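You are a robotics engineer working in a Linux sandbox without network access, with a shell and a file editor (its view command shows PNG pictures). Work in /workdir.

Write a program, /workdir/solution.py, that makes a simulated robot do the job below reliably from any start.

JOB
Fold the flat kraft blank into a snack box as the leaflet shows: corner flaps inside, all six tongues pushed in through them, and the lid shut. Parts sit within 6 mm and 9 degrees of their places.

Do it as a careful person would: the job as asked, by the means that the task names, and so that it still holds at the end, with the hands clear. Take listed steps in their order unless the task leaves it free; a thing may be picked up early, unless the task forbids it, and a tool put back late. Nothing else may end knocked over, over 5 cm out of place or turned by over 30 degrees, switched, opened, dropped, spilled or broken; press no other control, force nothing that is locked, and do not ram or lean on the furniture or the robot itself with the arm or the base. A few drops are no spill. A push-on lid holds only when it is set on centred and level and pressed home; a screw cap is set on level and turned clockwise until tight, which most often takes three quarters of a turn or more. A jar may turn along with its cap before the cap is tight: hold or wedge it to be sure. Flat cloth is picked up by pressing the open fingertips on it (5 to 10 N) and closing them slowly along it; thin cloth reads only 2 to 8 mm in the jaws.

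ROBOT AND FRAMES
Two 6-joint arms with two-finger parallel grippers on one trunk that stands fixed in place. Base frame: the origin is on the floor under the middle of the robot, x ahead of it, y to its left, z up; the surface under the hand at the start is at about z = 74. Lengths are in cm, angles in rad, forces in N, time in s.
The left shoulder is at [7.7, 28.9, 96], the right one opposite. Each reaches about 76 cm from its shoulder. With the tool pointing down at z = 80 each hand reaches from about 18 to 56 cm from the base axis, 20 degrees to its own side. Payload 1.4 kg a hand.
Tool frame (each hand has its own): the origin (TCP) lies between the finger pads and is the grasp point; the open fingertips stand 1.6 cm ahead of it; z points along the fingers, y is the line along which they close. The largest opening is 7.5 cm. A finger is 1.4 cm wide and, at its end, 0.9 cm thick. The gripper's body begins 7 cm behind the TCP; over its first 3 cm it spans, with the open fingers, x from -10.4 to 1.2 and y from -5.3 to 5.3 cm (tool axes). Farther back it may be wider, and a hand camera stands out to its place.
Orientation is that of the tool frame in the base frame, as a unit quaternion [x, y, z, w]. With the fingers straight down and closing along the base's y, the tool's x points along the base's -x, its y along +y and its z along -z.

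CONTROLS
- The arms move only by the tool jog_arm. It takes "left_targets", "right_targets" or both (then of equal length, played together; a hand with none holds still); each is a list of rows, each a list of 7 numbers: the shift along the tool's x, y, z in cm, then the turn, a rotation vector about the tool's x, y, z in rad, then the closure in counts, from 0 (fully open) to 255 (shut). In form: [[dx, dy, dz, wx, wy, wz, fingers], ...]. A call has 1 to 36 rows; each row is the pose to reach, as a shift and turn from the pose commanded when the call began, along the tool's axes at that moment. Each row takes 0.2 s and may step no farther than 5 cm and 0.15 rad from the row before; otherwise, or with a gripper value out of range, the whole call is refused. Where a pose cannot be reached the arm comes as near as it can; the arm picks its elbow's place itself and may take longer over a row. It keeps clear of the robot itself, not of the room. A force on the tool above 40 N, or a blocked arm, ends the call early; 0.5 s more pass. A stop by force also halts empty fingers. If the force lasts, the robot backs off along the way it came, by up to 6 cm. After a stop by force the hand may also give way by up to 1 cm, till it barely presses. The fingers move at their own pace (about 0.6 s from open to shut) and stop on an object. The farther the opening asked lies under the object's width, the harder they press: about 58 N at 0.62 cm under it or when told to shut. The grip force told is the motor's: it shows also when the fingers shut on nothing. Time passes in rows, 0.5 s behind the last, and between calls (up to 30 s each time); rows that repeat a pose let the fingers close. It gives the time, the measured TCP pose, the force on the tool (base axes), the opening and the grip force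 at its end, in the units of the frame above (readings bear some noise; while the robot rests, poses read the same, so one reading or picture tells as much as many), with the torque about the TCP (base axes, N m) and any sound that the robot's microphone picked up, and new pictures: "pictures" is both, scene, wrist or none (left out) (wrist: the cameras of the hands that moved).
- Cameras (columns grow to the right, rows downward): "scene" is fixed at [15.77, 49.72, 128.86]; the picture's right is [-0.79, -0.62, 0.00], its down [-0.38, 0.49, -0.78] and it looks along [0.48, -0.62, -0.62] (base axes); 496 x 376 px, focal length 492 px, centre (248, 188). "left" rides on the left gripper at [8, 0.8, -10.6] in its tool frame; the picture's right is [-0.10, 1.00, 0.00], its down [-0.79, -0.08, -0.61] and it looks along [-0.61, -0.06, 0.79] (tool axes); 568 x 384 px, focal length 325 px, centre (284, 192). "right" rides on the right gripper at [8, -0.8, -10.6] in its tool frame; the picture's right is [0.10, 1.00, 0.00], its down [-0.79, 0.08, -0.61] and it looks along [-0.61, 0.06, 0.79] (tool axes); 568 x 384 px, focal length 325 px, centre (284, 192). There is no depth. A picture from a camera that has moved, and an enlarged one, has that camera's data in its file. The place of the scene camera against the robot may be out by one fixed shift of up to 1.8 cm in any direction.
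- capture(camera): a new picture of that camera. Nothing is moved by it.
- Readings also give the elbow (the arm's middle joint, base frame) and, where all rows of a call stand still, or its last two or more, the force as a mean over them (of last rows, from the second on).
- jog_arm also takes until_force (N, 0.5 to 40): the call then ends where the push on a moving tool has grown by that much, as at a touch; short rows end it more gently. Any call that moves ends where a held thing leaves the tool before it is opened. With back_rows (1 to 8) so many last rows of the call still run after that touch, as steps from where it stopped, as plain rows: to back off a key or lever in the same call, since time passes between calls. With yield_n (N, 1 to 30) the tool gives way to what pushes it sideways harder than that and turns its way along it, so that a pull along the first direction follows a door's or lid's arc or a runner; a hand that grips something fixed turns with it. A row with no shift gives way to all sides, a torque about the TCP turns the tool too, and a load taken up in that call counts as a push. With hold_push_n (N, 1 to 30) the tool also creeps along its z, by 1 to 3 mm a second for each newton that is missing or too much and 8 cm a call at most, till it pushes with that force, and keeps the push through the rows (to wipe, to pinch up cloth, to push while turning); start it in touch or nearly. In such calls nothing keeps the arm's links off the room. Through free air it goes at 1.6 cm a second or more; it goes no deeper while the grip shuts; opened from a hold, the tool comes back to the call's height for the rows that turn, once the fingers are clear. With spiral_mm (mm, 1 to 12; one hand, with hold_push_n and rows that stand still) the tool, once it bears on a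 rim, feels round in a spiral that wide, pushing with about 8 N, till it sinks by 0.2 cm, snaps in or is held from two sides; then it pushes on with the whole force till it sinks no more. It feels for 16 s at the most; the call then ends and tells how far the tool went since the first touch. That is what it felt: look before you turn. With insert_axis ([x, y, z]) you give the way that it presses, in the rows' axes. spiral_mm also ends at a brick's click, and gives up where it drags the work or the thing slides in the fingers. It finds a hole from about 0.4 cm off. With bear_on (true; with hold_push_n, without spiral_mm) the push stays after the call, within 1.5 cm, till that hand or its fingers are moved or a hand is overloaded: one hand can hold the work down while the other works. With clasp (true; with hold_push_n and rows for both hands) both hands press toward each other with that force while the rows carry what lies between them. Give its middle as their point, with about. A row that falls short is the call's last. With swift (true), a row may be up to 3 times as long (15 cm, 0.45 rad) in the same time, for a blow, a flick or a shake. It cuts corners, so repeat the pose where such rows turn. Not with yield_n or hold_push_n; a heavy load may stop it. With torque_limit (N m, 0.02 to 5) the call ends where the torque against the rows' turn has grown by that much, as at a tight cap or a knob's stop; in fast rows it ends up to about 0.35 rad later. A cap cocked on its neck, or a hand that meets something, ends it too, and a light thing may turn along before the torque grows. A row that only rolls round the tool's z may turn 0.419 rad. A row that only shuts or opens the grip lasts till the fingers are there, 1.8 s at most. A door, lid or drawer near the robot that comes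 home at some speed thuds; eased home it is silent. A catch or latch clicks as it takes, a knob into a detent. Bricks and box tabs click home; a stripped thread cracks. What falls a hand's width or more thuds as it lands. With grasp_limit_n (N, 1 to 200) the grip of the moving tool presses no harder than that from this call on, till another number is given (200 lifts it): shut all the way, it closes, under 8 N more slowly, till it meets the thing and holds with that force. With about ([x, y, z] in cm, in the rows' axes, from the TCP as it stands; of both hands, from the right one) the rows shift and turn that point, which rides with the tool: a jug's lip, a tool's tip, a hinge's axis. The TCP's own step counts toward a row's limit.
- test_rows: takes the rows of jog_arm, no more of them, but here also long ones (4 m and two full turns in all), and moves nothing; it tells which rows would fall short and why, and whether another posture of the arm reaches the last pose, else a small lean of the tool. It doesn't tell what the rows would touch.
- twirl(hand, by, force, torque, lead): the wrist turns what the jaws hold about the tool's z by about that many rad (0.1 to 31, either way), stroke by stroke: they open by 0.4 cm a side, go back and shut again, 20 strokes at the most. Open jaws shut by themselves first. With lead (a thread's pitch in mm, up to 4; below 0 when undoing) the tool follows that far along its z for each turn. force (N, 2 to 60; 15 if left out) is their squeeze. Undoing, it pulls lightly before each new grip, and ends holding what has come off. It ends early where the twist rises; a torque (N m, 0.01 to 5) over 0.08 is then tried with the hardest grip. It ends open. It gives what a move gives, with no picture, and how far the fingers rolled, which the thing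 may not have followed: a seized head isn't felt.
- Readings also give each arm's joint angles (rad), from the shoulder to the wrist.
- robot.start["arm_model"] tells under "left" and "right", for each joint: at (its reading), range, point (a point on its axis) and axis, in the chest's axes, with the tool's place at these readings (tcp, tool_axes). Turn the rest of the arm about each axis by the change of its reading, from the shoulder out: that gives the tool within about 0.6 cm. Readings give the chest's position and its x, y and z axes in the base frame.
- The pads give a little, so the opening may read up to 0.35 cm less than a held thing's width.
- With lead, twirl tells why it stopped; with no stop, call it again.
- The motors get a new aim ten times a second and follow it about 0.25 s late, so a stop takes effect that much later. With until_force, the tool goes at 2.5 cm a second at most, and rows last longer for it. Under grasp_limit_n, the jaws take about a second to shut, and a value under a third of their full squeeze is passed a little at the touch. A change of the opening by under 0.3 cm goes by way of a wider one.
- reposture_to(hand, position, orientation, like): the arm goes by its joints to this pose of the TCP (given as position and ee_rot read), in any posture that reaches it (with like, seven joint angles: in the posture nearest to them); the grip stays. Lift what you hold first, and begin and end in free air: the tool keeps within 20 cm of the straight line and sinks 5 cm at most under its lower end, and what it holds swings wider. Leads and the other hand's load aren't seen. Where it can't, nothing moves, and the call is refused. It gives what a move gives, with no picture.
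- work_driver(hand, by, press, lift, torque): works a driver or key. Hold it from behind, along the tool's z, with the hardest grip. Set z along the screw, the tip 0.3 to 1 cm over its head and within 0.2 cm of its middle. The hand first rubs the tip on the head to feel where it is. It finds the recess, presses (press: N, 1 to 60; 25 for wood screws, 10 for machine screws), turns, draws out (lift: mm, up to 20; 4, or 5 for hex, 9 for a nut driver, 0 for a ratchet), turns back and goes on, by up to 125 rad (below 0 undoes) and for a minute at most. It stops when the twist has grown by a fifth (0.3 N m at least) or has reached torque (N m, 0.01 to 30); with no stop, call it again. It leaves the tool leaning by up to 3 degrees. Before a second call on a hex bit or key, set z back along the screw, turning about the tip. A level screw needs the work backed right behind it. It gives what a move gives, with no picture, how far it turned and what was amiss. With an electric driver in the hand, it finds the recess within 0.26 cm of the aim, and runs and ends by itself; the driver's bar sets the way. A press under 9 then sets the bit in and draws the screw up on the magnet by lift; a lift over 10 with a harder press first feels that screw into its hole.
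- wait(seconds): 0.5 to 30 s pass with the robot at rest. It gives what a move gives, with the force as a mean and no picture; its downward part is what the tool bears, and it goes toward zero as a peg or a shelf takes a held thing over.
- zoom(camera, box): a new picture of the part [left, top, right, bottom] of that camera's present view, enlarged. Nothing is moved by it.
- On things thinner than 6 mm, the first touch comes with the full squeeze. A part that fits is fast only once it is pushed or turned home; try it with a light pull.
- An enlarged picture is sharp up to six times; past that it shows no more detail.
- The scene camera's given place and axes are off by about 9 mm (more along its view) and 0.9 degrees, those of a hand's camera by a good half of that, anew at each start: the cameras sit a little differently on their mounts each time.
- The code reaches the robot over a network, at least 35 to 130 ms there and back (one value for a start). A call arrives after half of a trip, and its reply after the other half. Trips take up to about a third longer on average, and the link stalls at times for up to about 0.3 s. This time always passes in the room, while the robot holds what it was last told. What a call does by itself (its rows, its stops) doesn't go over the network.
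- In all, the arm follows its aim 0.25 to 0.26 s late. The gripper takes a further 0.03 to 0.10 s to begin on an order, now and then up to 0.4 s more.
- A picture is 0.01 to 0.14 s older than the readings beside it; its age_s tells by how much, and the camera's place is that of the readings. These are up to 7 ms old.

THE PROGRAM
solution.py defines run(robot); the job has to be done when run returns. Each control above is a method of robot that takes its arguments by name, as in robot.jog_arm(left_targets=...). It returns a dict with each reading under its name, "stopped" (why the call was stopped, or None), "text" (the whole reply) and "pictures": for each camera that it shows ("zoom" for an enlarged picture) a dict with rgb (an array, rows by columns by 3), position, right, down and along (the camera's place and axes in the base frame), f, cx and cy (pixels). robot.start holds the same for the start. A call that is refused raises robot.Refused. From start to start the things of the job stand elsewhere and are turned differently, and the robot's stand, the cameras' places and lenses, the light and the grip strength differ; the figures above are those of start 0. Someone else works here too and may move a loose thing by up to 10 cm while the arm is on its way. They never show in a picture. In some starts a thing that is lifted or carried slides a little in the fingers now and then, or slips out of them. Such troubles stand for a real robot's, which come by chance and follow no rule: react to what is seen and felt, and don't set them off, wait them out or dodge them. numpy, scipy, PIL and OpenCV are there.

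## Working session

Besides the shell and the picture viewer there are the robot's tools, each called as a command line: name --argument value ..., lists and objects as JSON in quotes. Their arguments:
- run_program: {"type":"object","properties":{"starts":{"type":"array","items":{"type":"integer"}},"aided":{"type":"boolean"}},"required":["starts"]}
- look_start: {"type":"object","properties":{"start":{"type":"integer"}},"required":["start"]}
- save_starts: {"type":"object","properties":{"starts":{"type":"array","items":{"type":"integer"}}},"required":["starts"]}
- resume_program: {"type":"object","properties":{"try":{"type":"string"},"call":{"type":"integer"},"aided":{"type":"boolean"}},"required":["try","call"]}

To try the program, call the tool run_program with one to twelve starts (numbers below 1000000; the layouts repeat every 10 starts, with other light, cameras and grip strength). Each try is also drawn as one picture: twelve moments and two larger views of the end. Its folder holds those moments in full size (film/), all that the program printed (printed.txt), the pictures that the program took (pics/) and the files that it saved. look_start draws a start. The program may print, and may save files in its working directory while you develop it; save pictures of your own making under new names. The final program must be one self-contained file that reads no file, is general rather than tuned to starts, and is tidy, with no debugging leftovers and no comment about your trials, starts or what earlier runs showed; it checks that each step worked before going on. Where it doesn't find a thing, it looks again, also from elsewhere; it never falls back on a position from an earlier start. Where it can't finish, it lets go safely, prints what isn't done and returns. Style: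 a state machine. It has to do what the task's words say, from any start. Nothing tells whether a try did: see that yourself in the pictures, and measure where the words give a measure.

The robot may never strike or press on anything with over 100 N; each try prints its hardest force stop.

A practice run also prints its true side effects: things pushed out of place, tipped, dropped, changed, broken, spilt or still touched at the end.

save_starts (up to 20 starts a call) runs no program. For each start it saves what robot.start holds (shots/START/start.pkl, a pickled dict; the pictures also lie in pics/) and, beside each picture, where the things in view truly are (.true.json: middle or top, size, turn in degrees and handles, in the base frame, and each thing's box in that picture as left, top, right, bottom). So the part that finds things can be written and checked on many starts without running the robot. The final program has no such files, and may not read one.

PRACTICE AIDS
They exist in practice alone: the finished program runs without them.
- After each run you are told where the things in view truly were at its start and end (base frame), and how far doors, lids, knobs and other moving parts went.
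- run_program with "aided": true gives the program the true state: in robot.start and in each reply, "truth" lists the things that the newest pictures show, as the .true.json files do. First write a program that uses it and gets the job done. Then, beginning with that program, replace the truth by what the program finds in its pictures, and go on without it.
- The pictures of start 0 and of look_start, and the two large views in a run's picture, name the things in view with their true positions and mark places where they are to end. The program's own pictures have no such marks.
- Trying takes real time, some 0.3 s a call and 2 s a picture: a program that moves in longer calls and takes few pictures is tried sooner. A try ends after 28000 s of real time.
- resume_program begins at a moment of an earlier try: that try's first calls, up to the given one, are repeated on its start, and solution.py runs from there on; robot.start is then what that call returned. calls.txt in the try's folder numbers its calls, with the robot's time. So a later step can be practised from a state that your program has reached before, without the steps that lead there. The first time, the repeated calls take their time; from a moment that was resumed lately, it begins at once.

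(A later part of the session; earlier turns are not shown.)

```bash
cd /workdir; cat src/i_job.py; cat src/g_plan.py
```

```text
from h_work import *  # DEV

# ---------------------------------------------------------------- the job


CORNER_FLAPS = ("frontflapL", "frontflapR", "backflapL", "backflapR")
MOST_TRIES, MOST_TROUBLES = 7, 12


class Job(Work):
    """The state machine. Each state works at one part and ends with a look; the card as then seen tells the next."""

    def __init__(self, rig):
        super().__init__(rig, Card(Pose((50, -3, TABLE + 0.03)), AS_CUT), np.zeros((0, 3)))
        self.table, self.found, self.unsure = None, False, False
        self.tries, self.troubles, self.laid = Counter(), 0, {}

    def run(self):
        """Gives what is not done, or None."""
        while True:
            state, part = self.next_state()
            if state is None:
                return None
            step = " ".join(filter(None, (state.__name__.replace("_", " "), part)))
            if self.tried(state, part) >= MOST_TRIES or self.troubles >= MOST_TROUBLES:
                return step
            DEV.state(self, state, part)  # DEV
            self.tries[state.__name__, part] += 1
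            try:
                state(part)
                self.waver *= state == self.look_again
            except Trouble as trouble:
                DEV.trouble(self, trouble)  # DEV
                print(f"{step}: {trouble}")
                self.troubles, self.waver, self.unsure = self.troubles + 1, self.waver + 1, True
                self.worked.update({part} & set(PANELS))
                self.release()

    def tried(self, state, part=None):
        return self.tries[state.__name__, part]

    def release(self):
        """Stop pushing, let go, and draw both hands back from the card."""
        for hand in self.rig.hands:
            with suppress(Trouble):
                self.rig.press(hand, 0 * Z)
        for hand in self.rig.hands:
            if np.linalg.norm(card_skin(self.card, hand.pose.p) - hand.pose.p, axis=1).min() < 2.5:
                with suppress(Trouble):
                    self.rig.grip(hand, max(hand.gap, 1.5))
                    self.withdraw(hand)
            with suppress(Trouble):
                self.rig.move(hand, hand.target.shifted(2 * Z))

    def finish(self):
        for hand in self.rig.hands:
            with suppress(Trouble):
                self.park(hand)

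    # Which state comes next.

    def next_state(self):
        if self.table is None:
            return (self.calibrate if self.found else self.find), None
        if self.unsure:
            return self.look_again, None
        if self.card.upright():
            return self.next_while_upright()
        if min(self.card.angles["floor"], self.card.angles["front"]) < 75:
            return self.next_while_open()
        return self.next_while_on_back()

    def outside(self, state, part, low, high, angle=None):
        """Whether a part's angle calls for a state. The bounds widen a little with each further try."""
        slack = 0.8 * max(self.tried(state, part) - 1, 0)
        return not low - slack <= (self.card.angles[part] if angle is None else angle) <= high + slack

    def astray(self, goal, shift, degrees):
        apart, angle = self.card.pose.gap(goal)
        return apart > shift or angle > np.radians(degrees)

    def loose_tongues(self, side):
        return [name for name in ("fronttongue" + side, "backtongue" + side)
                if self.outside(self.bend_tongues, "wall" + side, 59, 71, self.card.angles[name])]

    def next_while_open(self):
        angles = self.card.angles
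        begun = any(angles[flap] > 30 for flap in CORNER_FLAPS)
        if angles["floor"] < 10 and self.astray(self.folding_place(), *((2.5, 9) if begun else (1.2, 4))):
            return self.place, None
        for flap in CORNER_FLAPS:
            if self.outside(self.set_corner_flap, flap, 77, 95):
                return self.set_corner_flap, flap
        for side in "RL":
            if self.loose_tongues(side):
                return self.bend_tongues, "wall" + side
            if self.outside(self.lean_wall, "wall" + side, 50, 67):
                return self.lean_wall, "wall" + side
        return self.roll_up, None

    def next_while_on_back(self):
        angles = self.card.angles
        for wall in ("wallL", "wallR"):
            if angles[wall] < (70 if self.tried(self.slide_out) else 79):
                return self.shut_wall, wall
        if angles["lidtongueL"] < 20 and angles["lidtongueR"] < 20:
            if not self.tried(self.slide_out) or self.astray(self.lid_place(), 2.5, 9):
                return self.slide_out, None
            for skirt in ("skirtR", "skirtL"):
                if self.outside(self.set_skirt, skirt, 83, 90.5):
                    return self.set_skirt, skirt
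            for side in "RL":
                if self.outside(self.set_lid_flap, "lidflap" + side, max(88, angles["skirt" + side] + 2), 98):
                    return self.set_lid_flap, "lidflap" + side
        for tongue in ("lidtongueR", "lidtongueL"):
            if self.outside(self.push_lid_tongue, tongue, 32, 75):
                return self.push_lid_tongue, tongue
        return self.stand_up, None

    def next_while_upright(self):
        if self.card.angles["lid"] < 84:
            return self.shut_lid, None
        if not self.tried(self.press_lip):
            return self.press_lip, None
        return None, None

    def folding_place(self):
        """Where the box is folded: lid toward the robot, back wall on the table, room on both sides."""
        x = max(48.5, self.table.edge + 11)
        return Pose((x, max(self.lid_place().p[1], np.interp(x, (49, 52.5), (-3, 7))), TABLE + 0.03), turn(Z, 90))

    def lid_place(self):
        """Where the lid is folded: all of it on the table."""
        y = np.clip(self.table.low[:, 1].max(initial=-99) + 22.3, -3, 9)
        return Pose((max(39, self.table.edge + 3.1) + PARTS["lip"][1][1], y, TABLE + 0.03), turn(Z, 90))

    # The states.

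    def find(self, _):
        """Find the blank: with the fixed camera, then with the arms out of its way, then with each hand's."""
        rig, attempt = self.rig, (self.tried(self.find) - 1) % 4
        for hand in rig.hands if attempt else ():
            self.stand_aside(hand)
        if attempt > 1:
            self.go(rig.hands[attempt - 2], self.overlook(rig.hands[attempt - 2]))
        fit = find_card(self.card, rig.view(rig.hands[attempt - 2]) if attempt > 1 else rig.scene(), 180 if attempt else 60)
        DEV.note("found", fit.support(), fit.card.pose.p)  # DEV
        if fit.share() > 0.72 and fit.support()[0] > 200:
            self.card, self.found = fit.card, True
            self.things = leaning_board(self.card.pose.p[0] + 13)

    def calibrate(self, _):
        """Look at the blank from many sides to learn where the hands truly are, and map the table."""
        rig, self.found = self.rig, False
        calibration = Calibration(rig.hands, self.card)
        for hand in rig.hands:
            self.stand_aside(hand)
        for hand in rig.hands:
            for pose in self.vantages(hand, 10):
                with suppress(Trouble):
                    self.go(hand, pose)
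                    calibration.add_sight(hand, rig.view(hand))
            self.stand_aside(hand)
            if calibration.count(hand) < 8:
                raise Trouble(f"the {hand.name} camera does not see the blank stay in its place")
        self.card = self.seen = calibration.card
        self.go(rig.left, self.overlook(rig.left))
        self.sight(rig.left)
        self.table = Table(self.card, calibration.views())
        self.things, self.unsure = self.table.things, False

    def look_again(self, _):
        """Find out how the card lies after a trouble. If the hands' cameras failed to, the fixed one looks first."""
        if self.tried(self.look_again) > 1:
            for hand in self.rig.hands:
                self.stand_aside(hand)
            scene = self.rig.scene()
            self.card = max((find_card(card, scene, 180) for card in (self.card, self.seen)), key=Fit.merit).card
        self.survey("back", [name for name in PANELS if self.card.angles[name] != self.seen.angles[name]])
        self.unsure, self.tries["look_again", None] = False, 0

    def place(self, _):
        self.survey("back", [self.drag(self.folding_place()), "lid"])

    def set_corner_flap(self, flap):
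        _, point, way, _ = PARTS[flap]
        self.set_upright(flap, 86, 152, (-2 * way[0], point[1]), "floor")

    def bend_tongues(self, wall):
        """Raise a side wall and bend its tongues in."""
        side, hand = wall[-1], self.hand_at(wall)
        tongues, other, pin_at = self.loose_tongues(side), self.rig.other(hand), (-2.5 * SIDES[side], 0)
        clamps = [tongue_clamp(hand, self.card.folded(**{wall: angle}), end + side, bend)
                  for end in ("fronttongue", "backtongue") for angle, bend in ((93, 57), (80, 26))]
        if self.card.angles[wall] < 69:
            self.fold(wall, 138, pin_at, beside=clamps)
        else:
            self.pin(other, [self.card], "floor", pin_at, [(touch.pose(), ONE_FINGER) for touch in clamps])
        for tongue in tongues:
            miss = np.clip(65 - self.card.angles[tongue], -6, 6) if self.card.angles[tongue] > 45 else 0
            self.laid[tongue] = np.clip(self.laid.get(tongue, 35) + 0.7 * miss, 28, 44)
            self.crease(tongue, self.laid[tongue])
        self.unpin(other)
        self.survey(wall, [wall])
        for tongue in tongues:
            self.gauge(tongue)

    def lean_wall(self, wall):
        """Leave a side wall leaning outward, for the corner flaps to pass its tongues."""
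        self.set_upright(wall, 60, 138, (-2.5 * SIDES[wall[-1]], 0), wall)

    def roll_up(self, _):
        """Lift the front wall and roll it over, so that the floor rises too and the box lies on its back wall."""
        rig, card = self.rig, self.card
        cards = ([card.folded(front=front) for front in np.linspace(card.angles["front"], 90, 8)]
                 + [card.folded(front=90, floor=floor) for floor in np.linspace(card.angles["floor"], 90, 7)[1:]])
        roller, side = (rig.left, "L") if card.pose.p[1] > -1 else (rig.right, "R")
        holder, sign = rig.other(roller), roller.model.side
        lifts = [(Lift(roller, cards, "front", along, dip, (-lean, -lean / 2, 0, 0), 88, 2.5), 0.05 * lean)
                 for along, dip, lean in product((0, 2 * sign), (60, 70), (12, 16, 20, 24))]
        lift = self.pick(roller, [(lift, lift.stations, cost) for lift, cost in lifts], self.alone(roller))
        point, back = (sign, np.clip(card.pose.p[0] - self.table.edge - 0.5, 9.5, 11.3)), card.pose.R[:, 1]
        leaving = [Touch(cards[-1], card.at("back", point) + share * (6 * back + 5 * Z), Z,
                         ride=turn(card.pose.R[:, 0], 22 * share)) for share in (0.3, 0.6, 1)]
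        axes = self.pin(holder, [card, cards[-1]], "back", point, [(touch.pose(), SHUT) for touch in lift.stations],
                        choices=grid(holder, range(-50, 16, 10), (35, 40, 45, 50), range(60, 121, 10)), leaving=leaving)
        self.lift(roller, lift, 2)
        for touch in lift.over:
            roller.push = -2.5 * touch.normal
            self.follow(roller, [touch], step=0.7)
        rig.press(roller, -4 * Z)
        rig.press(holder, 0 * Z)
        self.follow(holder, leaving, axes)
        self.park(holder)
        DEV.truth("unpinned", "floor", "front", "wallL", "wallR")  # DEV
        self.push_wall(side)

    def wall_stroke(self, side, beside=None):
        wall, hand = "wall" + side, self.hand_at(side)
        stations = [bearing(self.card.folded(**{wall: angle}), wall, on_panel(wall, 0, 1.3))
                    for angle in np.linspace(self.card.angles[wall], 83, 3)]
        return stations, self.choose(hand, stations, *from_the_side(hand), beside)

    def push_wall(self, side):
        """While the other hand bears on the front wall, shut a side wall so that its tongues enter the flaps."""
        rig, hand = self.rig, self.hand_at(side)
        stations, axes = self.wall_stroke(side)
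        self.go(hand, stations[0].pose(axes).shifted(2 * stations[0].normal))
        self.follow(hand, stations, axes, 0.4, 1)
        rig.press(hand, -1.5 * stations[-1].normal)
        DEV.truth("door", "floor", "front", "wall" + side, "frontflap" + side, "backflap" + side)  # DEV
        rig.press(hand, 0 * Z)
        self.withdraw(hand)
        self.unpin(rig.other(hand))
        self.survey("front", ["floor", "front", "wall" + side])

    def shut_wall(self, wall):
        side, hand = wall[-1], self.hand_at(wall)
        stations, axes = self.wall_stroke(side, self.alone(hand))
        self.pin(self.rig.other(hand), [self.card], "front", on_panel("front", 0, 3.5),
                 [(touch.pose(axes), SHUT) for touch in stations], 5)
        self.push_wall(side)

    def slide_out(self, _):
        """Squeeze both side walls home, and slide the box away until the whole lid lies on the table."""
        self.clasp(glide(self.card.pose, self.lid_place(), 17, 1))
        self.survey("lid", ["wallL", "wallR"])

    def set_skirt(self, skirt):
        self.set_upright(skirt, 87, 148, (-2.5 * SIDES[skirt[-1]], 19), "lid")

    def set_lid_flap(self, flap):
        self.set_upright(flap, 94, 165, (-2 * SIDES[flap[-1]], 25.3), "lid")

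    def set_upright(self, name, rest, last, pin_at, focus):
        """Lay a panel over to the last angle, or farther than before, or bend it back, so that it stays."""
        hand, angle, parent = self.hand_at(name), self.card.angles[name], PARTS[name][0]
        other = self.rig.other(hand)
        if angle < rest:
            self.laid[name] = min(self.laid.get(name, last) + (angle > 60) * (rest - angle) / 0.8, 174)
            self.fold(name, self.laid[name], pin_at, parent)
        else:
            before, self.card = self.card, self.card.folded(**{parent: 0})
            stations, axes = self.pinch_stroke(hand, [self.card.folded(**{name: a}) for a in (angle, rest - 13)], name,
                                               beside=self.alone(hand))
            self.pin(other, [self.card], parent, pin_at, [(touch.pose(axes), touch.gap) for touch in stations])
            self.lean_out(name, rest)
            self.card = before.folded(**{name: rest})
        self.unpin(other)
        self.survey(focus, [name, "lip" if focus == "lid" else "front"])

    def hold_lip(self, side):
        """Take the lip with the hand of the other side and hold it upright, its flaps inside the skirts.

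        A lip that lies on the table is first brought within reach by tipping the box at a skirt."""
        rig, card, hand, skirt = self.rig, self.card, self.hand_at(side), "skirt" + side
        holder, tilt = rig.other(hand), 12 * (card.angles["lip"] < 30)
        tipped = [card.moved(hinge(card.creases["floor"][0], card.pose.R[:, 0], angle) @ card.pose)
                  for angle in np.linspace(tilt, 0, 6)]
< truncated lines 300-340 >
...skirtL", "skirtR"); DEV.shot(self, (-20, -50, 15))  # DEV
        self.rig.grip(hand, 2)
        self.rig.move(hand, hand.target.shifted(5 * self.card.pose.R[:, 2] + 1.5 * Z), step=0.7)
        self.survey("floor", ["lid"])

    def shut_lid(self, _):
        """Straddle the ridge between lid and lip, and bear it down along its arc, which also holds the box in place."""
        rig, card = self.rig, self.card
        hand, across = rig.left, card.pose.R[:, 0]
        cards = [card.folded(lid=angle) for angle in np.linspace(card.angles["lid"], 90, 10)]
        stations = [Touch(state, state.creases["lip"][0], gap=2, lead=(0, 0, -0.9), without=("lid", "lip"),
                          ride=turn(across, np.interp(state.angles["lid"], (0, 90), (-25, 10)))) for state in cards]
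        axes = self.choose(hand, stations, np.array([turn(card.pose.R[:, 2], lean) @ aim(-Z, x=way * across)
                                                     for lean in range(-40, 41, 5) for way in (1, -1)]), beside=self.alone(hand))
        self.park(rig.other(hand))
        self.go(hand, stations[0].pose(axes).backed(3), 2)
        self.follow(hand, stations[:1], axes, 0.5)
        DEV.truth("on", "lid", "lip"); DEV.shot(self, (-20, -50, 15))  # DEV
        self.follow(hand, stations[1:], axes, 0.6)
        rig.press(hand, -7 * Z)
        DEV.truth("pressed", "lid", "lip", "skirtL", "skirtR", "lidtongueL", "lidtongueR")  # DEV
        rig.press(hand, 0 * Z)
        self.withdraw(hand)
        self.survey("lid", ["lid"])

    def press_lip(self, _):
        """Press the lip against the front wall, so that the lid's tongues come free of the side walls."""
        rig, card, hand = self.rig, self.card, self.rig.left
        stations = [bearing(card.folded(lip=angle), "lip", on_panel("lip", -2, 0.7)) for angle in (84, 90)]
        normal = stations[0].normal
        axes = self.choose(hand, stations, grid(hand, range(-135, -44, 15), range(15, 61, 10), range(-120, 121, 30)),
                           lambda R: R[:, :, 2] @ normal, self.alone(hand))
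        self.pin(rig.right, [card], "lid", (-2, 18), [(touch.pose(axes), SHUT) for touch in stations])
        self.go(hand, stations[0].pose(axes).shifted(2 * normal))
        self.follow(hand, stations[:1], axes, 0.4, 1)
        for force in (2, 4.5, 1, 4.5, 0):
            rig.press(hand, -force * normal)
            rig.call("wait", seconds=1)
        self.withdraw(hand)
        self.unpin(rig.right)
        self.survey("lid", ["lid"])


def run(robot):
    job = DEV.begin(robot) if DEV.resume else None  # DEV
    job = job or DEV.begin(robot, Job(Rig(robot)))  # DEV
    if not job:  # DEV
        job = Job(Rig(robot))  # DEDENT
    undone = job.run()
    job.finish()
    print(f"Not done: {undone}, and the steps after it." if undone else "The box is folded and shut.")
    DEV.end(job)  # DEV
from f_calib import *  # DEV

# ---------------------------------------------------------------- keeping clear

TIP_HALF, TIP_THICK, TIP_LENGTH = 0.7, 0.9, 1.3
# The steps of a finger behind its tip: least x, most x, thickness, and from where to where along z.
FINGER_STEPS = ((-3.3, 0.7, 1.05, -3.0, -TIP_LENGTH), (-4.8, 0.7, 1.7, -4.7, -3.0),
                (-7.8, 0.8, 2.4, -6.4, -4.7), (-10.4, 1.0, 2.8, -8.1, -6.4))
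# The body, the motor, the camera's bar and the camera: least x, most x, half width, and from where to where along z.
BODY_BLOCKS = ((-10.4, 1.2, 5.3, -11.6, -8.1), (-7.5, -1.3, 3.1, -18.0, -11.6),
               (-1.3, 7.0, 1.5, -14.5, -11.5), (6.2, 10.8, 2.9, -15.8, -11.4))
GRID_LOW, GRID_STEP, GRID_SIZE = vec(-15, 0, -22), 0.2, (150, 55, 130)
ARM_RADII = vec(3.4, 4, 4, 4.6, 4.3, 4.3, 4.3, 5.5, 4.5, 4.5, 4.5)
BENCH = vec(14.2, 90.5)  # The front and the top of what the arms stand on.


def wanted_room(z):
    """The clearance that a part of the hand should have, by its place along the fingers."""
    return 0.3 + 0.09 * np.abs(z)


class HandShape:
    """The hand at one opening, but for its fingertips: a table of distances, and points on its surface."""

    known = {}

    @classmethod
    def of(cls, gap):
        gap = round(2 * gap) / 2
        if gap not in cls.known:
            cls.known[gap] = cls(gap)
        return cls.known[gap]

    def __init__(self, gap):
        boxes = [((x0, gap / 2, z0), (x1, gap / 2 + t, z1)) for x0, x1, t, z0, z1 in FINGER_STEPS]
        boxes += [((x0, -half, z0), (x1, half, z1)) for x0, x1, half, z0, z1 in BODY_BLOCKS]
        axes = np.ix_(*(GRID_LOW[k] + GRID_STEP * (np.arange(GRID_SIZE[k], dtype="f4") + 0.5) for k in range(3)))
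        distance, skin, corners = np.inf, [], []
        for low, high in boxes:
            x, y, z = (np.maximum(low[k] - axes[k], axes[k] - high[k]) for k in range(3))
            outside = np.sqrt(np.maximum(x, 0) ** 2 + np.maximum(y, 0) ** 2 + np.maximum(z, 0) ** 2)
            distance = np.minimum(distance, outside + np.minimum(np.maximum(np.maximum(x, y), z), 0))
            grid = np.stack(np.meshgrid(*(np.linspace(a, b, int((b - a) / 1.6) + 2) for a, b in zip(low, high))), -1)
            ends = ((grid == low) | (grid == high)).sum(-1)
            skin.append(grid[ends > 0])
            corners.append(grid[ends == 3])
        self.lack = (wanted_room(axes[2]) - distance).astype("f4").ravel()
        skin.append([(0, gap / 2 + 0.3, 0)])
        self.skin, self.corners = (np.unique(np.vstack([np.vstack(v), np.vstack(v) * (1, -1, 1)]), axis=0)
                                   for v in (skin, corners))

    def shortfall(self, p, R, points):
        """For each hand pose, by how much the nearest of the points is too near."""
        local = (points[None] - p[:, None]).astype("f4") @ R.astype("f4")
        local[..., 1] = np.abs(local[..., 1])
        cells = np.clip((local - GRID_LOW.astype("f4")) / GRID_STEP, 0, np.array(GRID_SIZE, "f4") - 1).astype("i4")
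        return self.lack[(cells[..., 0] * GRID_SIZE[1] + cells[..., 1]) * GRID_SIZE[2] + cells[..., 2]].max(1, initial=-9)


def arm_spheres(model, q, p, R):
    """The middles of spheres that cover the arm from its wrist to its shoulder."""
    angles = q - JOINT_SQUARE
    swing, pitches = -model.side * angles[:, :1], np.cumsum(angles[:, 1:4], 1).T[..., None]
    out = np.cos(swing) * X + np.sin(swing) * Y
    ahead, up = np.cos(pitches) * out - np.sin(pitches) * Z, np.sin(pitches) * out + np.cos(pitches) * Z
    wrist, shoulder = p + R @ WRIST_IN_HAND, vec(6, 30 * model.side, 96) + 2 * out
    return np.stack([wrist, wrist + 8 * ahead[2] - 0.5 * up[2], wrist + 5 * ahead[2] + 4 * up[2]]
                    + [wrist + WRIST_DROP * up[2] - 6 * k * ahead[1] for k in range(4)]
                    + [shoulder + UPPER_ARM * k / 4 * up[0] for k in (4, 3, 2, 1)], 1)


def spread_card():
    """Points over all panels, each with the distance from the fingertips within which it counts."""
    rows = []
    for name in PANELS:
        x0, x1, y0, y1 = PARTS[name][3]
        nx, ny = 4 * int((x1 - x0) / 1.4 + 1), 4 * int((y1 - y0) / 1.4 + 1)
        for i in range(nx + 1):
            for j in range(ny + 1):
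                level = (i % 2 + j % 2 == 0) + (i % 4 + j % 4 == 0) + (i in (0, nx) or j in (0, ny))
                rows.append((NAMES.index(name), x0 + (x1 - x0) * i / nx, y0 + (y1 - y0) * j / ny, 0,
                             (4.5, 9, 99, 99)[level]))
    rows = np.array(rows)
    return rows[:, 0].astype(int), rows[:, 1:4], rows[:, 4]


SKIN_PART, SKIN_POINT, SKIN_RANGE = spread_card()


def card_skin(card, near, without=()):
    R = np.array([card.frames[name].R for name in NAMES])[SKIN_PART]
    points = np.einsum("nij,nj->ni", R, SKIN_POINT) + np.array([card.frames[name].p for name in NAMES])[SKIN_PART]
    wanted = ~np.isin(SKIN_PART, [NAMES.index(name) for name in without])
    return points[wanted & (np.linalg.norm(points - near, axis=1) < SKIN_RANGE)]


class Room:
    """What one hand has to keep clear of, besides the card: the table, standing things and the other arm."""

    def __init__(self, hand, things, other=None, places=()):
        """The other arm is taken to be at all of its places, each given by joint angles and opening."""
        self.model, self.things, self.spheres = hand.model, things, np.full((len(ARM_RADII), 3), 999.0)
        for q, gap in places:
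            pose = other.model.true_pose(q)
            self.things = np.vstack([self.things, pose @ HandShape.of(gap).skin])
            self.spheres = np.vstack([self.spheres, arm_spheres(other.model, q[None], pose.p[None], pose.R[None])[0]])

    def joints(self, p, R):
        back = self.model.foot().inv()
        return self.model.inverse(back @ p, back.R @ R) - self.model.cal[ZEROS]

    def shortfall(self, q, p, R, gap, points):
        """For each pose, by how much the hand or arm comes too near to anything, in cm."""
        shape, middle = HandShape.of(gap), p.mean(0)
        points = np.vstack([points, self.things])
        points = points[np.linalg.norm(points - middle, axis=1) < 32 + np.ptp(p, axis=0).max()]
        heights = p[:, 2:] + R[:, 2] @ shape.corners.T - TABLE
        arm = arm_spheres(self.model, q, p, R)
        body = np.concatenate([arm, (p[:, None] + (R @ [(-4.4, -7.5, -1.5, 8.5), (0,) * 4,
                                                        (-14, -9, -9, -13.5)]).transpose(0, 2, 1))], 1)
        radii = np.r_[ARM_RADII, 3.5, 5.5, 5.5, 3]
        between = np.linalg.norm(body[:, :, None] - self.spheres, axis=3) - radii[:, None]
        between -= np.resize(ARM_RADII, len(self.spheres))
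        near = np.linalg.norm(arm[:, :5, None] - points[::5], axis=3).min(2, initial=99) - ARM_RADII[:5]
        bench = np.linalg.norm(np.maximum(body[..., ::2] - BENCH, 0), axis=2) - radii - 3 * (np.arange(len(radii)) == 0)
        return np.max([shape.shortfall(p, R, points), (wanted_room(shape.corners[:, 2]) - heights).max(1),
                       3 * (2 - bench.min(1)), 10 * (-1.2 - q[:, 3]),
                       1.2 - between.min((1, 2)), 1.2 - near.min(1), (2 + TABLE + ARM_RADII - arm[..., 2]).max(1)], 0)


class Touch:
    """A station of a stroke: the card as it then is, and where the hand is to be.

    The hand's point `lead` lies at the point. With a normal, the fingertips stand on the plane through the point.
    `finger` picks one finger of an open hand. The tool's axes are those of the stroke, turned by `ride`.
    The parts in `without` are meant to be touched."""

    def __init__(self, card, point, normal=None, gap=SHUT, finger=0, lead=(0, 0, 0), ride=np.eye(3), without=()):
        self.card, self.point, self.normal, self.ride = card, point, normal, ride
        self.gap, self.finger, self.without = gap, finger, without
        self.lead = vec(*lead) + finger * (gap + TIP_THICK) / 2 * Y

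    def place(self, axes):
        R = self.ride @ axes
        p = self.point - R @ self.lead
        if self.normal is not None:
            half = vec(TIP_HALF, TIP_THICK / 2 if self.finger else TIP_THICK + self.gap / 2, 0)
            p = p + (np.abs(self.normal @ R) @ half)[..., None] * self.normal
        return p, R

    def pose(self, axes=np.eye(3)):
        return Pose(*self.place(axes))


def stroke_cost(room, touches, R=np.eye(3)[None], liking=lambda R: 0):
    """The cost of a stroke with each of the tool axes R, and its worst shortfall of clearance."""
    cost, worst = np.zeros(len(R)) + liking(R), np.full(len(R), -np.inf)
    places = [touch.place(R) for touch in touches]
    joints = [room.joints(*place) for place in places]
    spare = np.min([np.minimum(q - JOINT_LOW, JOINT_HIGH - q).min(1) for q in joints], 0)
    stretch = np.min([q[:, 2] for q in joints], 0)
    cost += np.where(spare > 0.07, 3 * np.maximum(0.25 - spare, 0) + np.maximum(0.7 - stretch, 0), np.inf)
    for k in np.argsort([min(k % 3, 1) for k in range(len(touches))], kind="stable"):
        live = np.flatnonzero(cost + 3 * np.maximum(worst, 0) < np.min(cost) + 8)
        worst[np.setdiff1d(np.arange(len(R)), live)] = np.inf
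        if len(live):
            touch = touches[k]
            lack = room.shortfall(joints[k][live], places[k][0][live], places[k][1][live], touch.gap,
                                  card_skin(touch.card, places[k][0][live].mean(0), touch.without))
            worst[live] = np.maximum(worst[live], lack)
    return cost + 3 * np.maximum(worst, 0) + 0.3 * np.maximum(worst, -1), worst


def find_way(room, start, end, gap, card):
    """Joint angles from which to which the arm swings to get from start to end without touching anything."""
    model = room.model

    def lack(joints):
        poses = [model.true_pose(q) for q in joints]
        p, R = np.array([pose.p for pose in poses]), np.array([pose.R for pose in poses])
        points = card_skin(card, p[p[:, 2].argmin()])
        tips = p[:, None] + R[:, None, :, 1] * vec(-0.5, 0.5)[:, None] * gap
        near = np.linalg.norm(tips[:, :, None] - points, axis=3).min((1, 2))
        return np.max([room.shortfall(np.array(joints), p, R, gap, points), 1.8 - near, TABLE + 1.5 - p[:, 2]], 0)

    def free(a, b):
        count = int(np.abs(nodes[a] - nodes[b]) @ LEVERS / 1.5) + 2
        joints = nodes[a] + np.linspace(0, 1, count)[:, None] * (nodes[b] - nodes[a])
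        allowed = np.max([ends[k] - np.abs(joints - nodes[k]) @ LEVERS / 12 for k in (0, 1)], 0)
        return np.all(lack(joints) < np.maximum(allowed, 0) + 0.15)

    def offer(q):
        if q is not None and lack([q])[0] < np.maximum(ends - np.abs(q - nodes[:2]) @ LEVERS / 12, 0).max():
            nodes.append(q)

    nodes, ends, verdicts = [start, end], lack([start, end]) + 0.2, {}
    for attempt in range(7):
        for _ in range(30):
            share = RANDOM.choice([0, 1, RANDOM.uniform()], p=(0.35, 0.35, 0.3))
            near = model.true_pose(start + share * (end - start))
            reach = RANDOM.uniform(2, 9 + 4 * attempt)
            pose = near.backed(reach * RANDOM.uniform()).shifted(reach * (RANDOM.uniform() * Z + RANDOM.normal(0, 0.2, 3)))
            q = model.joints_for(Pose(pose.p, rot(RANDOM.normal(0, 0.02 * reach, 3)) @ pose.R), 0.08)
            offer(q)
            if q is not None and attempt > 1:
                offer(q - np.eye(6)[0] * RANDOM.uniform(0.1, 0.6))
        lengths = np.abs(np.array(nodes)[:, None] - nodes) @ LEVERS + 3
        for pair, verdict in verdicts.items():
            lengths[pair] *= verdict
        for _ in range(150):
            before = dijkstra(lengths, indices=0, return_predecessors=True)[1]
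            if before[1] < 0:
                break
            way = [1]
            while way[0]:
                way.insert(0, before[way[0]])
            for a, b in zip(way, way[1:]):
                if (a, b) not in verdicts:
                    verdicts[a, b] = verdicts[b, a] = free(a, b)
                if not verdicts[a, b]:
                    lengths[a, b] = lengths[b, a] = 0
                    break
            else:
                return [nodes[k] for k in way[1:]]
    return None
```

```bash
cd /workdir; sed -n 276,296p src/h_work.py; echo ------; sed -n 290,345p src/i_job.py; echo -----; cat src/devhook.py; cat dev/go.py
```

```text
            pose, q, _ = chosen.pop(np.argmin([np.abs(item[1] - q) @ LEVERS for item in chosen]))
            poses.append(pose)
        return poses

    def survey(self, focus, doubtful=()):
        """Look at the card with both hands, about a panel's middle, and fit its state."""
        views = []
        for hand in self.rig.hands:
            self.park(hand)
        for hand in self.rig.hands:
            self.look_at(hand, self.card.corners(focus).mean(0) + 2 * hand.model.side * Y)
            views.append(self.rig.view(hand))
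        if DEV.fake: return DEV.pretend(self)  # DEV
        self.worked.update(doubtful)
        fit = recognise(self.card, views, doubtful, self.worked)
        if fit.share() < 0.85:
            fit = max(fit, recognise(self.seen, views, doubtful, self.worked), key=Fit.merit)
        DEV.fitted(self, fit)  # DEV
        if fit.share() < 0.75:
            raise Trouble("the card is not to be seen")
        self.card = self.seen = fit.card
------
        self.survey(focus, [name, "lip" if focus == "lid" else "front"])

    def hold_lip(self, side):
        """Take the lip with the hand of the other side and hold it upright, its flaps inside the skirts.

        A lip that lies on the table is first brought within reach by tipping the box at a skirt."""
        rig, card, hand, skirt = self.rig, self.card, self.hand_at(side), "skirt" + side
        holder, tilt = rig.other(hand), 12 * (card.angles["lip"] < 30)
        tipped = [card.moved(hinge(card.creases["floor"][0], card.pose.R[:, 0], angle) @ card.pose)
                  for angle in np.linspace(tilt, 0, 6)]
        cards = [state.folded(lip=angle)
                 for state, angle in zip(tipped, np.linspace(min(card.angles["lip"] + 32, 90.5), 90.5, 6))]
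        beside = [(tongue_poke(hand, cards[-1], "lidtongue" + side, 69).pose(), OPEN)]
        self.park(holder)
        if tilt:
            self.pinch(hand, *self.pinch_stroke(hand, tipped[::-1], skirt, -2, 1.2, 2, slants=(-45, 45)), 15)
            beside.append((hand.target, 2))
        else:
            self.park(hand)
        stations, axes = self.pinch_stroke(holder, cards, "lip", -4 * SIDES[side], 1.3, 3.5, beside)
        self.pinch(holder, stations[:1], axes, 25)
        DEV.truth("taken", "lip", "lidflapL", "lidflapR", "skirtL", "skirtR"); DEV.shot(self)  # DEV
        if tilt:
            self.let_go(hand)
        self.follow(holder, stations[1:], axes, 0.5, 1)
        rig.press(holder, -2 * Z)

    def push_lid_tongue(self, tongue):
        holder = self.rig.other(self.hand_at(tongue))
        self.hold_lip(tongue[-1])
        self.poke(tongue)
        self.rig.press(holder, 0 * Z)
        self.let_go(holder)
        self.survey("lid", ["lip"])
        if self.card.angles["lip"] < 75:
            self.card = self.seen = self.card.folded(lidtongueL=0, lidtongueR=0)
        else:
            self.gauge(tongue)

    def stand_up(self, _):
        """Take a skirt and tip the box on its lower edge from its back onto its floor, swinging it to suit the wrist."""
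        card, hand, swing = self.card, self.rig.left, 62
        edge = card.creases["floor"][0]
        end = self.lid_place() @ (1, 17.3, 0) - 5.7 * turn(Z, swing)[:, 0]
        cards = [card.moved(hinge(edge, Z, swing * t).shifted(t * (end - edge))
                            @ hinge(edge, card.pose.R[:, 0], card.angles["floor"] * t) @ card.pose)
                 for t in np.linspace(0, 1, 13)]
        cards.append(cards[-1].moved(cards[-1].pose.shifted(cards[-1].pose.R[:, 2])))
        self.park(self.rig.right)
        self.pinch(hand, *self.pinch_stroke(hand, cards, "skirtR", -1, 1.4, 2, slants=range(30, 56, 5)), 20)
        DEV.truth("stood", "lid", "lip", "skirtL", "skirtR"); DEV.shot(self, (-20, -50, 15))  # DEV
        self.rig.grip(hand, 2)
        self.rig.move(hand, hand.target.shifted(5 * self.card.pose.R[:, 2] + 1.5 * Z), step=0.7)
        self.survey("floor", ["lid"])

    def shut_lid(self, _):
-----
"""Development-only printing and checking against the truth."""
import numpy as np, time, pickle
class D:
    aided=True; fake=False; rig=None; shots=[]; verbose=True; looks=True; off=None; t0=time.time()
    def say(s,tag,hand,R,cost,worst):
        if s.verbose or worst>0.3:
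            import xp; print(f'   {tag} {hand.name[0].upper()} {xp.aer(hand.model.side,R)} {cost:.1f}/{worst:.1f}')
    def note(s,tag,*v): print('  ',tag,*[np.round(x,2) if not isinstance(x,str) else x for x in v])
    def true(s,n=None):
        r=s.rig.robot; t=r.fresh(r.n if n is None else n)
        if 'back' in t: t['floor']=t.pop('back')
        return t
    def truth(s,tag,*names,hand=None):
        if not s.looks or s.fake or not s.aided or (s.looks is not True and tag not in s.looks): return
        r=s.rig.robot; n=r.n+1; b=r.box
        for cam in ([hand.name,s.rig.other(hand).name,'scene'] if hand else ['scene','left','right']):
            s.rig.picture(cam); t=s.true(n); b=r.box
            if all(k in t for k in names): break
        print('  ',tag,*[f'{k}={t.get(k,"?")}' for k in names],f"box={b[0]['centre'][:2]} {b[0]['yaw']:.0f} t{b[0]['tilt']}" if b and b[1]>=n and not hand else '',f'gap={hand.opening} off={np.round(hand.pose.p-hand.target.p,2)}' if hand else '')
    def shot(s,w,eye=(-45,-10,30)):
        if s.fake:
            import viz; s.shots.append(viz.render(w.card,[(h.pose,h.gap) for h in w.rig.hands],eye,at=w.card.corners('back').mean(0)+[3,0,5]))
    def fitted(s,w,fit):
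        import devkit; from a_geom import rotvec
        r=w.rig.robot; t=s.true(r.n-4); c=fit.card; F=c.frames['floor']
        show=[f"{n}={a:.0f}"+(f"({t[n]:.0f})" if n in t and abs(t[n]-a)>1.5 else '' if n in t else '?') for n,a in c.angles.items() if abs(a-w.card.angles[n])>2 or abs(t.get(n,a)-a)>2.5]
        print(f'  SEEN {r.n} t={time.time()-s.t0:.0f}',fit.support(),np.round(c.pose.p[:2],1),'%.1f'%np.degrees(np.arctan2(F.R[1,0],F.R[0,0])),*show)
        devkit.save(f'seen_{r.n}.png',np.hstack([devkit.draw(v,c,1.2) for v in fit.views]))
        for v in fit.views: v.fields={}
        pickle.dump((w.card,[(v.rgb,v.f,v.centre,v.prior) for v in fit.views],t),open(f'seen_{r.n}.pkl','wb'))
    def sighted(s,w,hand,fit,error,free):
        import devkit
        print('   sight',fit.support(),np.round(error@hand.pose.p-hand.pose.p,2),*[round(fit.card.angles[n],1) for n in free])
        devkit.save(f'sight_{w.rig.robot.n}.png',devkit.draw(fit.views[0],fit.card,1.5))
    def table(s,t,wood,deep,pale,slope):
        import cv2
        im=np.zeros(wood.shape+(3,),'u1'); im[wood]=(150,110,60); im[deep]=(255,220,0); im[pale]=(200,200,255)
        im=cv2.resize(im[::-1,::-1],None,fx=2.4,fy=2.4,interpolation=0); uv=lambda x,y:(int((43.75-y)*4.8),int((81.75-x)*4.8))
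        cv2.line(im,uv(t.edge,44),uv(t.edge,-44),(255,0,0)); cv2.line(im,uv(20,t.end),uv(90,t.end),(255,0,0)); cv2.line(im,uv(t.foot+44*slope,44),uv(t.foot-44*slope,-44),(255,0,0))
        for p in t.low: cv2.circle(im,uv(*p[:2]),1,(0,120,0),-1)
        s.map=im; cv2.imwrite('map.png',im[...,::-1])
        print(f'  TABLE edge {t.edge} end {t.end} foot {t.foot:.1f} slope {slope:.2f} low {len(t.low)} ymax {t.low[:,1].max(initial=-99)}')
    resume=None; stop=None; patch=None; cpu0=0
    def begin(s,robot,job=None):
        import devkit,sys,os
        sys.stdout=open('log.txt','w',buffering=1); s.t0=time.time()
        if s.resume:
            job=pickle.load(open('/workdir/runs/%s/snap_%d.pkl'%s.resume,'rb')); job.__dict__.setdefault('worked',set()); job.__dict__.setdefault('waver',0); job.rig.robot=devkit.Proxy(robot,s.resume[1])
            if s.patch: s.patch(job)
        else: job.rig.robot=devkit.Proxy(robot)
        s.rig=job.rig; s.aided='truth' in robot.start
        return job
    def state(s,w,state,part):
        n=getattr(w.rig.robot,'n',0)
        if not s.fake: pickle.dump(w,open(f'snap_{n}.pkl','wb'))
        print(f'STATE {n} {state.__name__} {part or ""} t={time.time()-s.t0:.0f} cpu={time.process_time():.0f}')
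        if s.stop and s.stop(w,state.__name__,part): raise StopIteration
    def trouble(s,w,e):
        import traceback
        print('TROUBLE',getattr(w.rig.robot,'n',0),str(e)[:200].replace('\n',' '),'<',' '.join(f.name for f in traceback.extract_tb(e.__traceback__)[1:]))
        if s.fake: raise StopIteration
    def pretend(s,w):
        a=w.card.angles
        w.card=w.card.folded(**{k:v for k,v in dict(skirtL=87,skirtR=87,lidflapL=94,lidflapR=94,frontflapL=86,frontflapR=86,backflapL=86,backflapR=86).items() if a[k]>60})
        w.seen=w.card
    def gauged(s,w,tongue):
        print('   GAUGE',tongue,w.card.angles[tongue],s.true(w.rig.robot.n-12).get(tongue,'?'))
    def end(s,w):
        if s.fake: return
        r=w.rig.robot; pickle.dump(w,open(f'snap_{r.n}.pkl','wb')); n=r.n
        print(f'END {n} t={time.time()-s.t0:.0f} cpu={time.process_time():.0f}')
        if not s.aided: return
        import i_job as J
        w.rig.picture('scene')
        if w.card.upright():
            for h in w.rig.hands:
                for hd,dip,roll in ((-90,55,0),(-20,55,0),(-60,78,0)):
                    if all(k in s.true(n) for k in J.NAMES[1:]): break
                    try:
                        w.go(h,J.Touch(w.card,w.card.corners('lid').mean(0)-3*J.Z,lead=h.model.camera_in_hand()@(0,-6,28)).pose(J.held(h,hd,dip,roll))); w.rig.picture(h.name)
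                    except J.Trouble: pass
                w.park(h)
        t=s.true(n); old=s.true(0); want=lambda k:36 if 'lidtongue' in k else 65 if 'tongue' in k else 90
        bad=[k for k in J.NAMES[1:] if abs(old.get(k,0)-want(k))>9]
        print('FINAL','OK' if not bad else 'BAD '+','.join(bad),*[f"{k}={old.get(k,0):.0f}{'' if k in t else '?'}" for k in J.NAMES[1:]],r.box and (r.box[0]['centre'],r.box[0]['yaw'],r.box[0]['tilt']))
    def store(s,w,view,tag):
        if s.fake: return
        r=w.rig.robot
        pickle.dump((w.card,[(view.rgb,view.f,view.centre,view.prior)],s.true(r.n-8)),open(f'{tag}_{r.n}.pkl','wb'))
DEV=D()
"""Freeze src and write a dev solution.py.  usage: go.py [python statements run before the job]"""
import sys,shutil,os,time
d='/workdir/frozen/%d'%time.time(); shutil.copytree('/workdir/src',d,ignore=shutil.ignore_patterns('__pycache__'))
open('/workdir/solution.py','w').write(f'''import sys,traceback
sys.path.insert(0,{d!r}); import i_job
sys.path.insert(0,'/workdir/dev')
from xp import *
DEV.verbose=False; DEV.looks=False
{chr(10).join(sys.argv[1:])}
def run(robot):
    out=sys.stdout
    try: i_job.run(robot)
    except StopIteration: print('STOPPED',DEV.rig.robot.n)
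    except Exception: traceback.print_exc(file=sys.stdout)
    sys.stdout=out
''')
```

```bash
cd /workdir; cat src/c_card.py; sed -n 1,89p src/a_geom.py
```

```text
from b_arm import *  # DEV

# ---------------------------------------------------------------- the card

# The blank's plan, in cm: the origin is the middle of the floor, x runs to the right wall, y to the lid.
# Each part has its parent, a point of its crease, the way it lies from there and its rectangle.
PARTS = {
    "back": (None, (0, 0), (0, 0), (-6.77, 6.77, 5.7, 12.1)),
    "floor": ("back", (0, 5.7), (0, -1), (-6.9, 6.9, -5.7, 5.7)),
    "front": ("floor", (0, -5.7), (0, -1), (-6.77, 6.77, -12.0, -5.7)),
    "lid": ("back", (0, 12.1), (0, 1), (-7.53, 7.53, 12.1, 23.9)),
    "lip": ("lid", (0, 23.9), (0, 1), (-7.38, 7.38, 23.9, 26.8)),
}
SIDES = {"L": -1, "R": 1}
HOLES, TONGUES = {}, {}


def d_shape(middle, way, width, length):
    """The outline of a hole or tongue, from the middle of its straight side."""
    middle, way, radius = vec(*middle), vec(*way), width / 2
    across = vec(way[1], -way[0]) * radius
    arc = [middle + way * (length - radius + radius * np.sin(a)) + across * np.cos(a)
           for a in np.linspace(0, np.pi, 9)]
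    return np.array([middle + across] + arc + [middle - across])


def add_side(n, s):
    for name, parent, near, far, low, high in (
            ("wall", "floor", 6.9, 13.2, -5.7, 5.7), ("frontflap", "front", 6.77, 12.27, -11.9, -5.85),
            ("backflap", "back", 6.77, 10.17, 5.85, 11.9), ("skirt", "lid", 7.53, 10.43, 12.4, 23.88),
            ("lidflap", "lip", 7.38, 11.0, 24.02, 26.77)):
        PARTS[name + n] = (parent, (s * near, (low + high) / 2), (s, 0), (*sorted((s * near, s * far)), low, high))
    for name, parent, x, y, width, length in (
            ("fronttongue", "wall", 12.37, -3.9, 1.84, 1.71), ("backtongue", "wall", 12.37, 3.9, 1.84, 1.71),
            ("lidtongue", "skirt", 9.86, 21.72, 1.46, 1.35)):
        PARTS[name + n] = (parent + n, (s * x, y), (-s, 0), None)
        TONGUES[name + n] = d_shape((s * x, y), (-s, 0), width, length)
    HOLES["frontflap" + n] = d_shape((s * 8.57, -11.39), (0, 1), 2.1, 2.04)
    HOLES["backflap" + n] = d_shape((s * 8.57, 11.39), (0, -1), 2.1, 2.04)
    HOLES["lidflap" + n] = d_shape((s * 9.54, 26.37), (0, -1), 1.7, 1.65)


for side_name, side_sign in SIDES.items():
    add_side(side_name, side_sign)
NAMES = list(PARTS)
PANELS = [name for name in NAMES if PARTS[name][3]]
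AS_CUT = dict.fromkeys(NAMES, 0.0) | dict.fromkeys(("front", "wallL", "wallR", "skirtL", "skirtR", "lip"), 12.0)


def creases_to(name):
    return [name] + creases_to(PARTS[name][0]) if PARTS[name][0] else []


MOVED_BY = np.array([[crease in creases_to(name) for crease in NAMES] for name in NAMES], float)


class Card:
    """The card's state: the pose of its back wall's plane and the angle of every crease, in degrees."""

    def __init__(self, pose, angles):
        self.pose, self.angles = pose, dict(angles)
        self.frames, self.creases = {"back": pose}, {"back": (pose.p, np.zeros(3))}
        for name in NAMES[1:]:
            parent, point, way, _ = PARTS[name]
            point, axis, frame = vec(*point, 0), vec(way[1], -way[0], 0), self.frames[parent]
            self.frames[name] = frame @ hinge(point, axis, angles[name])
            self.creases[name] = (frame @ point, frame.R @ axis)

    def folded(self, **angles):
        return Card(self.pose, self.angles | angles)

    def moved(self, pose):
        return Card(pose, self.angles)

    def upright(self):
        """Whether the box stands on its floor, rather than lying on its back wall."""
        return self.pose.R[2, 1] > 0.7

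    def at(self, name, point, off=0.0):
        """Where a point of a part is, or a point so far off its inner face."""
        return self.frames[name] @ (*point, off)

    def corners(self, name):
        x0, x1, y0, y1 = PARTS[name][3]
        return self.frames[name] @ [(x0, y0, 0), (x1, y0, 0), (x1, y1, 0), (x0, y1, 0)]

    def hides(self, eye, points, margin=0.12):
        """Which points lie behind a panel, seen from the eye."""
        hidden = np.zeros(len(points), bool)
        for name in PANELS:
            x0, x1, y0, y1 = PARTS[name][3]
            back = self.frames[name].inv()
            start, ends = back @ eye, back @ points
            crossing = (start[2] * ends[:, 2] < 0) & (np.abs(ends[:, 2]) > 0.06)
            share = start[2] / np.where(crossing, start[2] - ends[:, 2], 1)
            x, y = (start[:2] + (ends[:, :2] - start[:2]) * share[:, None]).T
            hidden |= crossing & (x > x0 - margin) & (x < x1 + margin) & (y > y0 - margin) & (y < y1 + margin)
        return hidden

    def edge_points(self):
        """Points along all edges and creases, and the direction of the line at each."""
        R = np.array([self.frames[name].R for name in NAMES])[EDGE_PART]
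        p = np.array([self.frames[name].p for name in NAMES])[EDGE_PART]
        return np.einsum("nij,nj->ni", R, EDGE_POINT) + p, np.einsum("nij,nj->ni", R, EDGE_WAY)

    def free_edges(self):
        """Which edge points show as a step in brightness rather than as a dark groove."""
        bent = np.array([name in TONGUES and self.angles[name] > 12 for name in NAMES])
        return (EDGE_KIND == RIM) | bent[EDGE_OWNER]


RIM, CREASE, SLIT = range(3)


def trace_edges():
    rows = []

    def line(name, a, b, kind, trim=0.0, owner=None):
        a, b = vec(*a, 0), vec(*b, 0)
        length = np.linalg.norm(b - a) - 2 * trim
        count = max(1, round(length / 0.35))
        rows.extend((NAMES.index(name), NAMES.index(owner or name), kind,
                     *(a + unit(b - a) * (trim + (k + 0.5) * length / count)), *unit(b - a)) for k in range(count))

    def on_crease(name, middle, axis):
        _, point, way, _ = PARTS[name]
        return way[axis] != 0 and abs(middle[axis] - point[axis]) < 0.01

    for name in PANELS:
        x0, x1, y0, y1 = PARTS[name][3]
        ring = [(x0, y0), (x1, y0), (x1, y1), (x0, y1), (x0, y0)]
        for a, b in zip(ring, ring[1:]):
            middle, axis = (vec(*a) + b) / 2, int(a[1] == b[1])
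            if on_crease(name, middle, axis):
                line(name, a, b, CREASE, 0.12)
            elif not any(PARTS[child][0] == name and on_crease(child, middle, axis) for child in PANELS):
                line(name, a, b, RIM, 0.12)
    for name, outline in HOLES.items():
        for a, b in zip(outline, np.roll(outline, 1, 0)):
            line(name, a, b, RIM)
    for name, outline in TONGUES.items():
        for a, b in zip(outline, outline[1:]):
            line(name, a, b, SLIT)
            line(PARTS[name][0], b, a, SLIT, owner=name)
    rows = np.array(rows)
    return *rows[:, :3].astype(int).T, rows[:, 3:6], rows[:, 6:]


EDGE_PART, EDGE_OWNER, EDGE_KIND, EDGE_POINT, EDGE_WAY = trace_edges()
from devhook import DEV  # DEV
from collections import Counter
from contextlib import suppress
from copy import copy
from itertools import product

import cv2
import numpy as np
from scipy.ndimage import gaussian_filter1d, maximum_filter
from scipy.sparse.csgraph import dijkstra
from scipy.spatial.transform import Rotation
from scipy.stats import siegelslopes

# ---------------------------------------------------------------- geometry

X, Y, Z = np.eye(3)
TABLE = 74.0
RANDOM = np.random.default_rng(0)


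def vec(*parts):
    return np.array(parts, float)


def unit(v):
    v = np.asarray(v, float)
    return v / np.linalg.norm(v)


def skew(v):
    return np.array([[0, -v[2], v[1]], [v[2], 0, -v[0]], [-v[1], v[0], 0.0]])


def rot(v):
    """The rotation matrix of a rotation vector."""
    angle = np.linalg.norm(v)
    if angle < 1e-12:
        return np.eye(3)
    k = skew(np.asarray(v) / angle)
    return np.eye(3) + np.sin(angle) * k + (1 - np.cos(angle)) * k @ k


def rotvec(matrix):
    return Rotation.from_matrix(matrix).as_rotvec()


def turn(axis, degrees):
    return rot(unit(axis) * np.radians(degrees))


class Pose:
    """A rigid frame. `a @ b` chains frames, or carries points out of frame a."""

    def __init__(self, p=(0, 0, 0), R=np.eye(3)):
        self.p, self.R = np.array(p, float), np.array(R, float)

    def __matmul__(self, other):
        if isinstance(other, Pose):
            return Pose(self.p + self.R @ other.p, self.R @ other.R)
        return np.asarray(other, float) @ self.R.T + self.p

    def inv(self):
        return Pose(-self.R.T @ self.p, self.R.T)

    def shifted(self, by):
        return Pose(self.p + by, self.R)

    def backed(self, distance):
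        return self.shifted(-distance * self.R[:, 2])

    def toward(self, other, share):
        return Pose(self.p + share * (other.p - self.p), self.R @ rot(share * rotvec(self.R.T @ other.R)))

    def gap(self, other):
        return np.linalg.norm(other.p - self.p), np.linalg.norm(rotvec(self.R.T @ other.R))


def hinge(point, axis, degrees):
    R = turn(axis, degrees)
    return Pose(point - R @ point, R)


def aim(z, x=None, y=None):
    """Tool axes with the fingers along z, and x or y as near as can be to the one given."""
    z = unit(z)
    if x is None:
        x = np.cross(y, z)
    x = unit(x - z * np.dot(x, z))
    return np.c_[x, np.cross(z, x), z]
```

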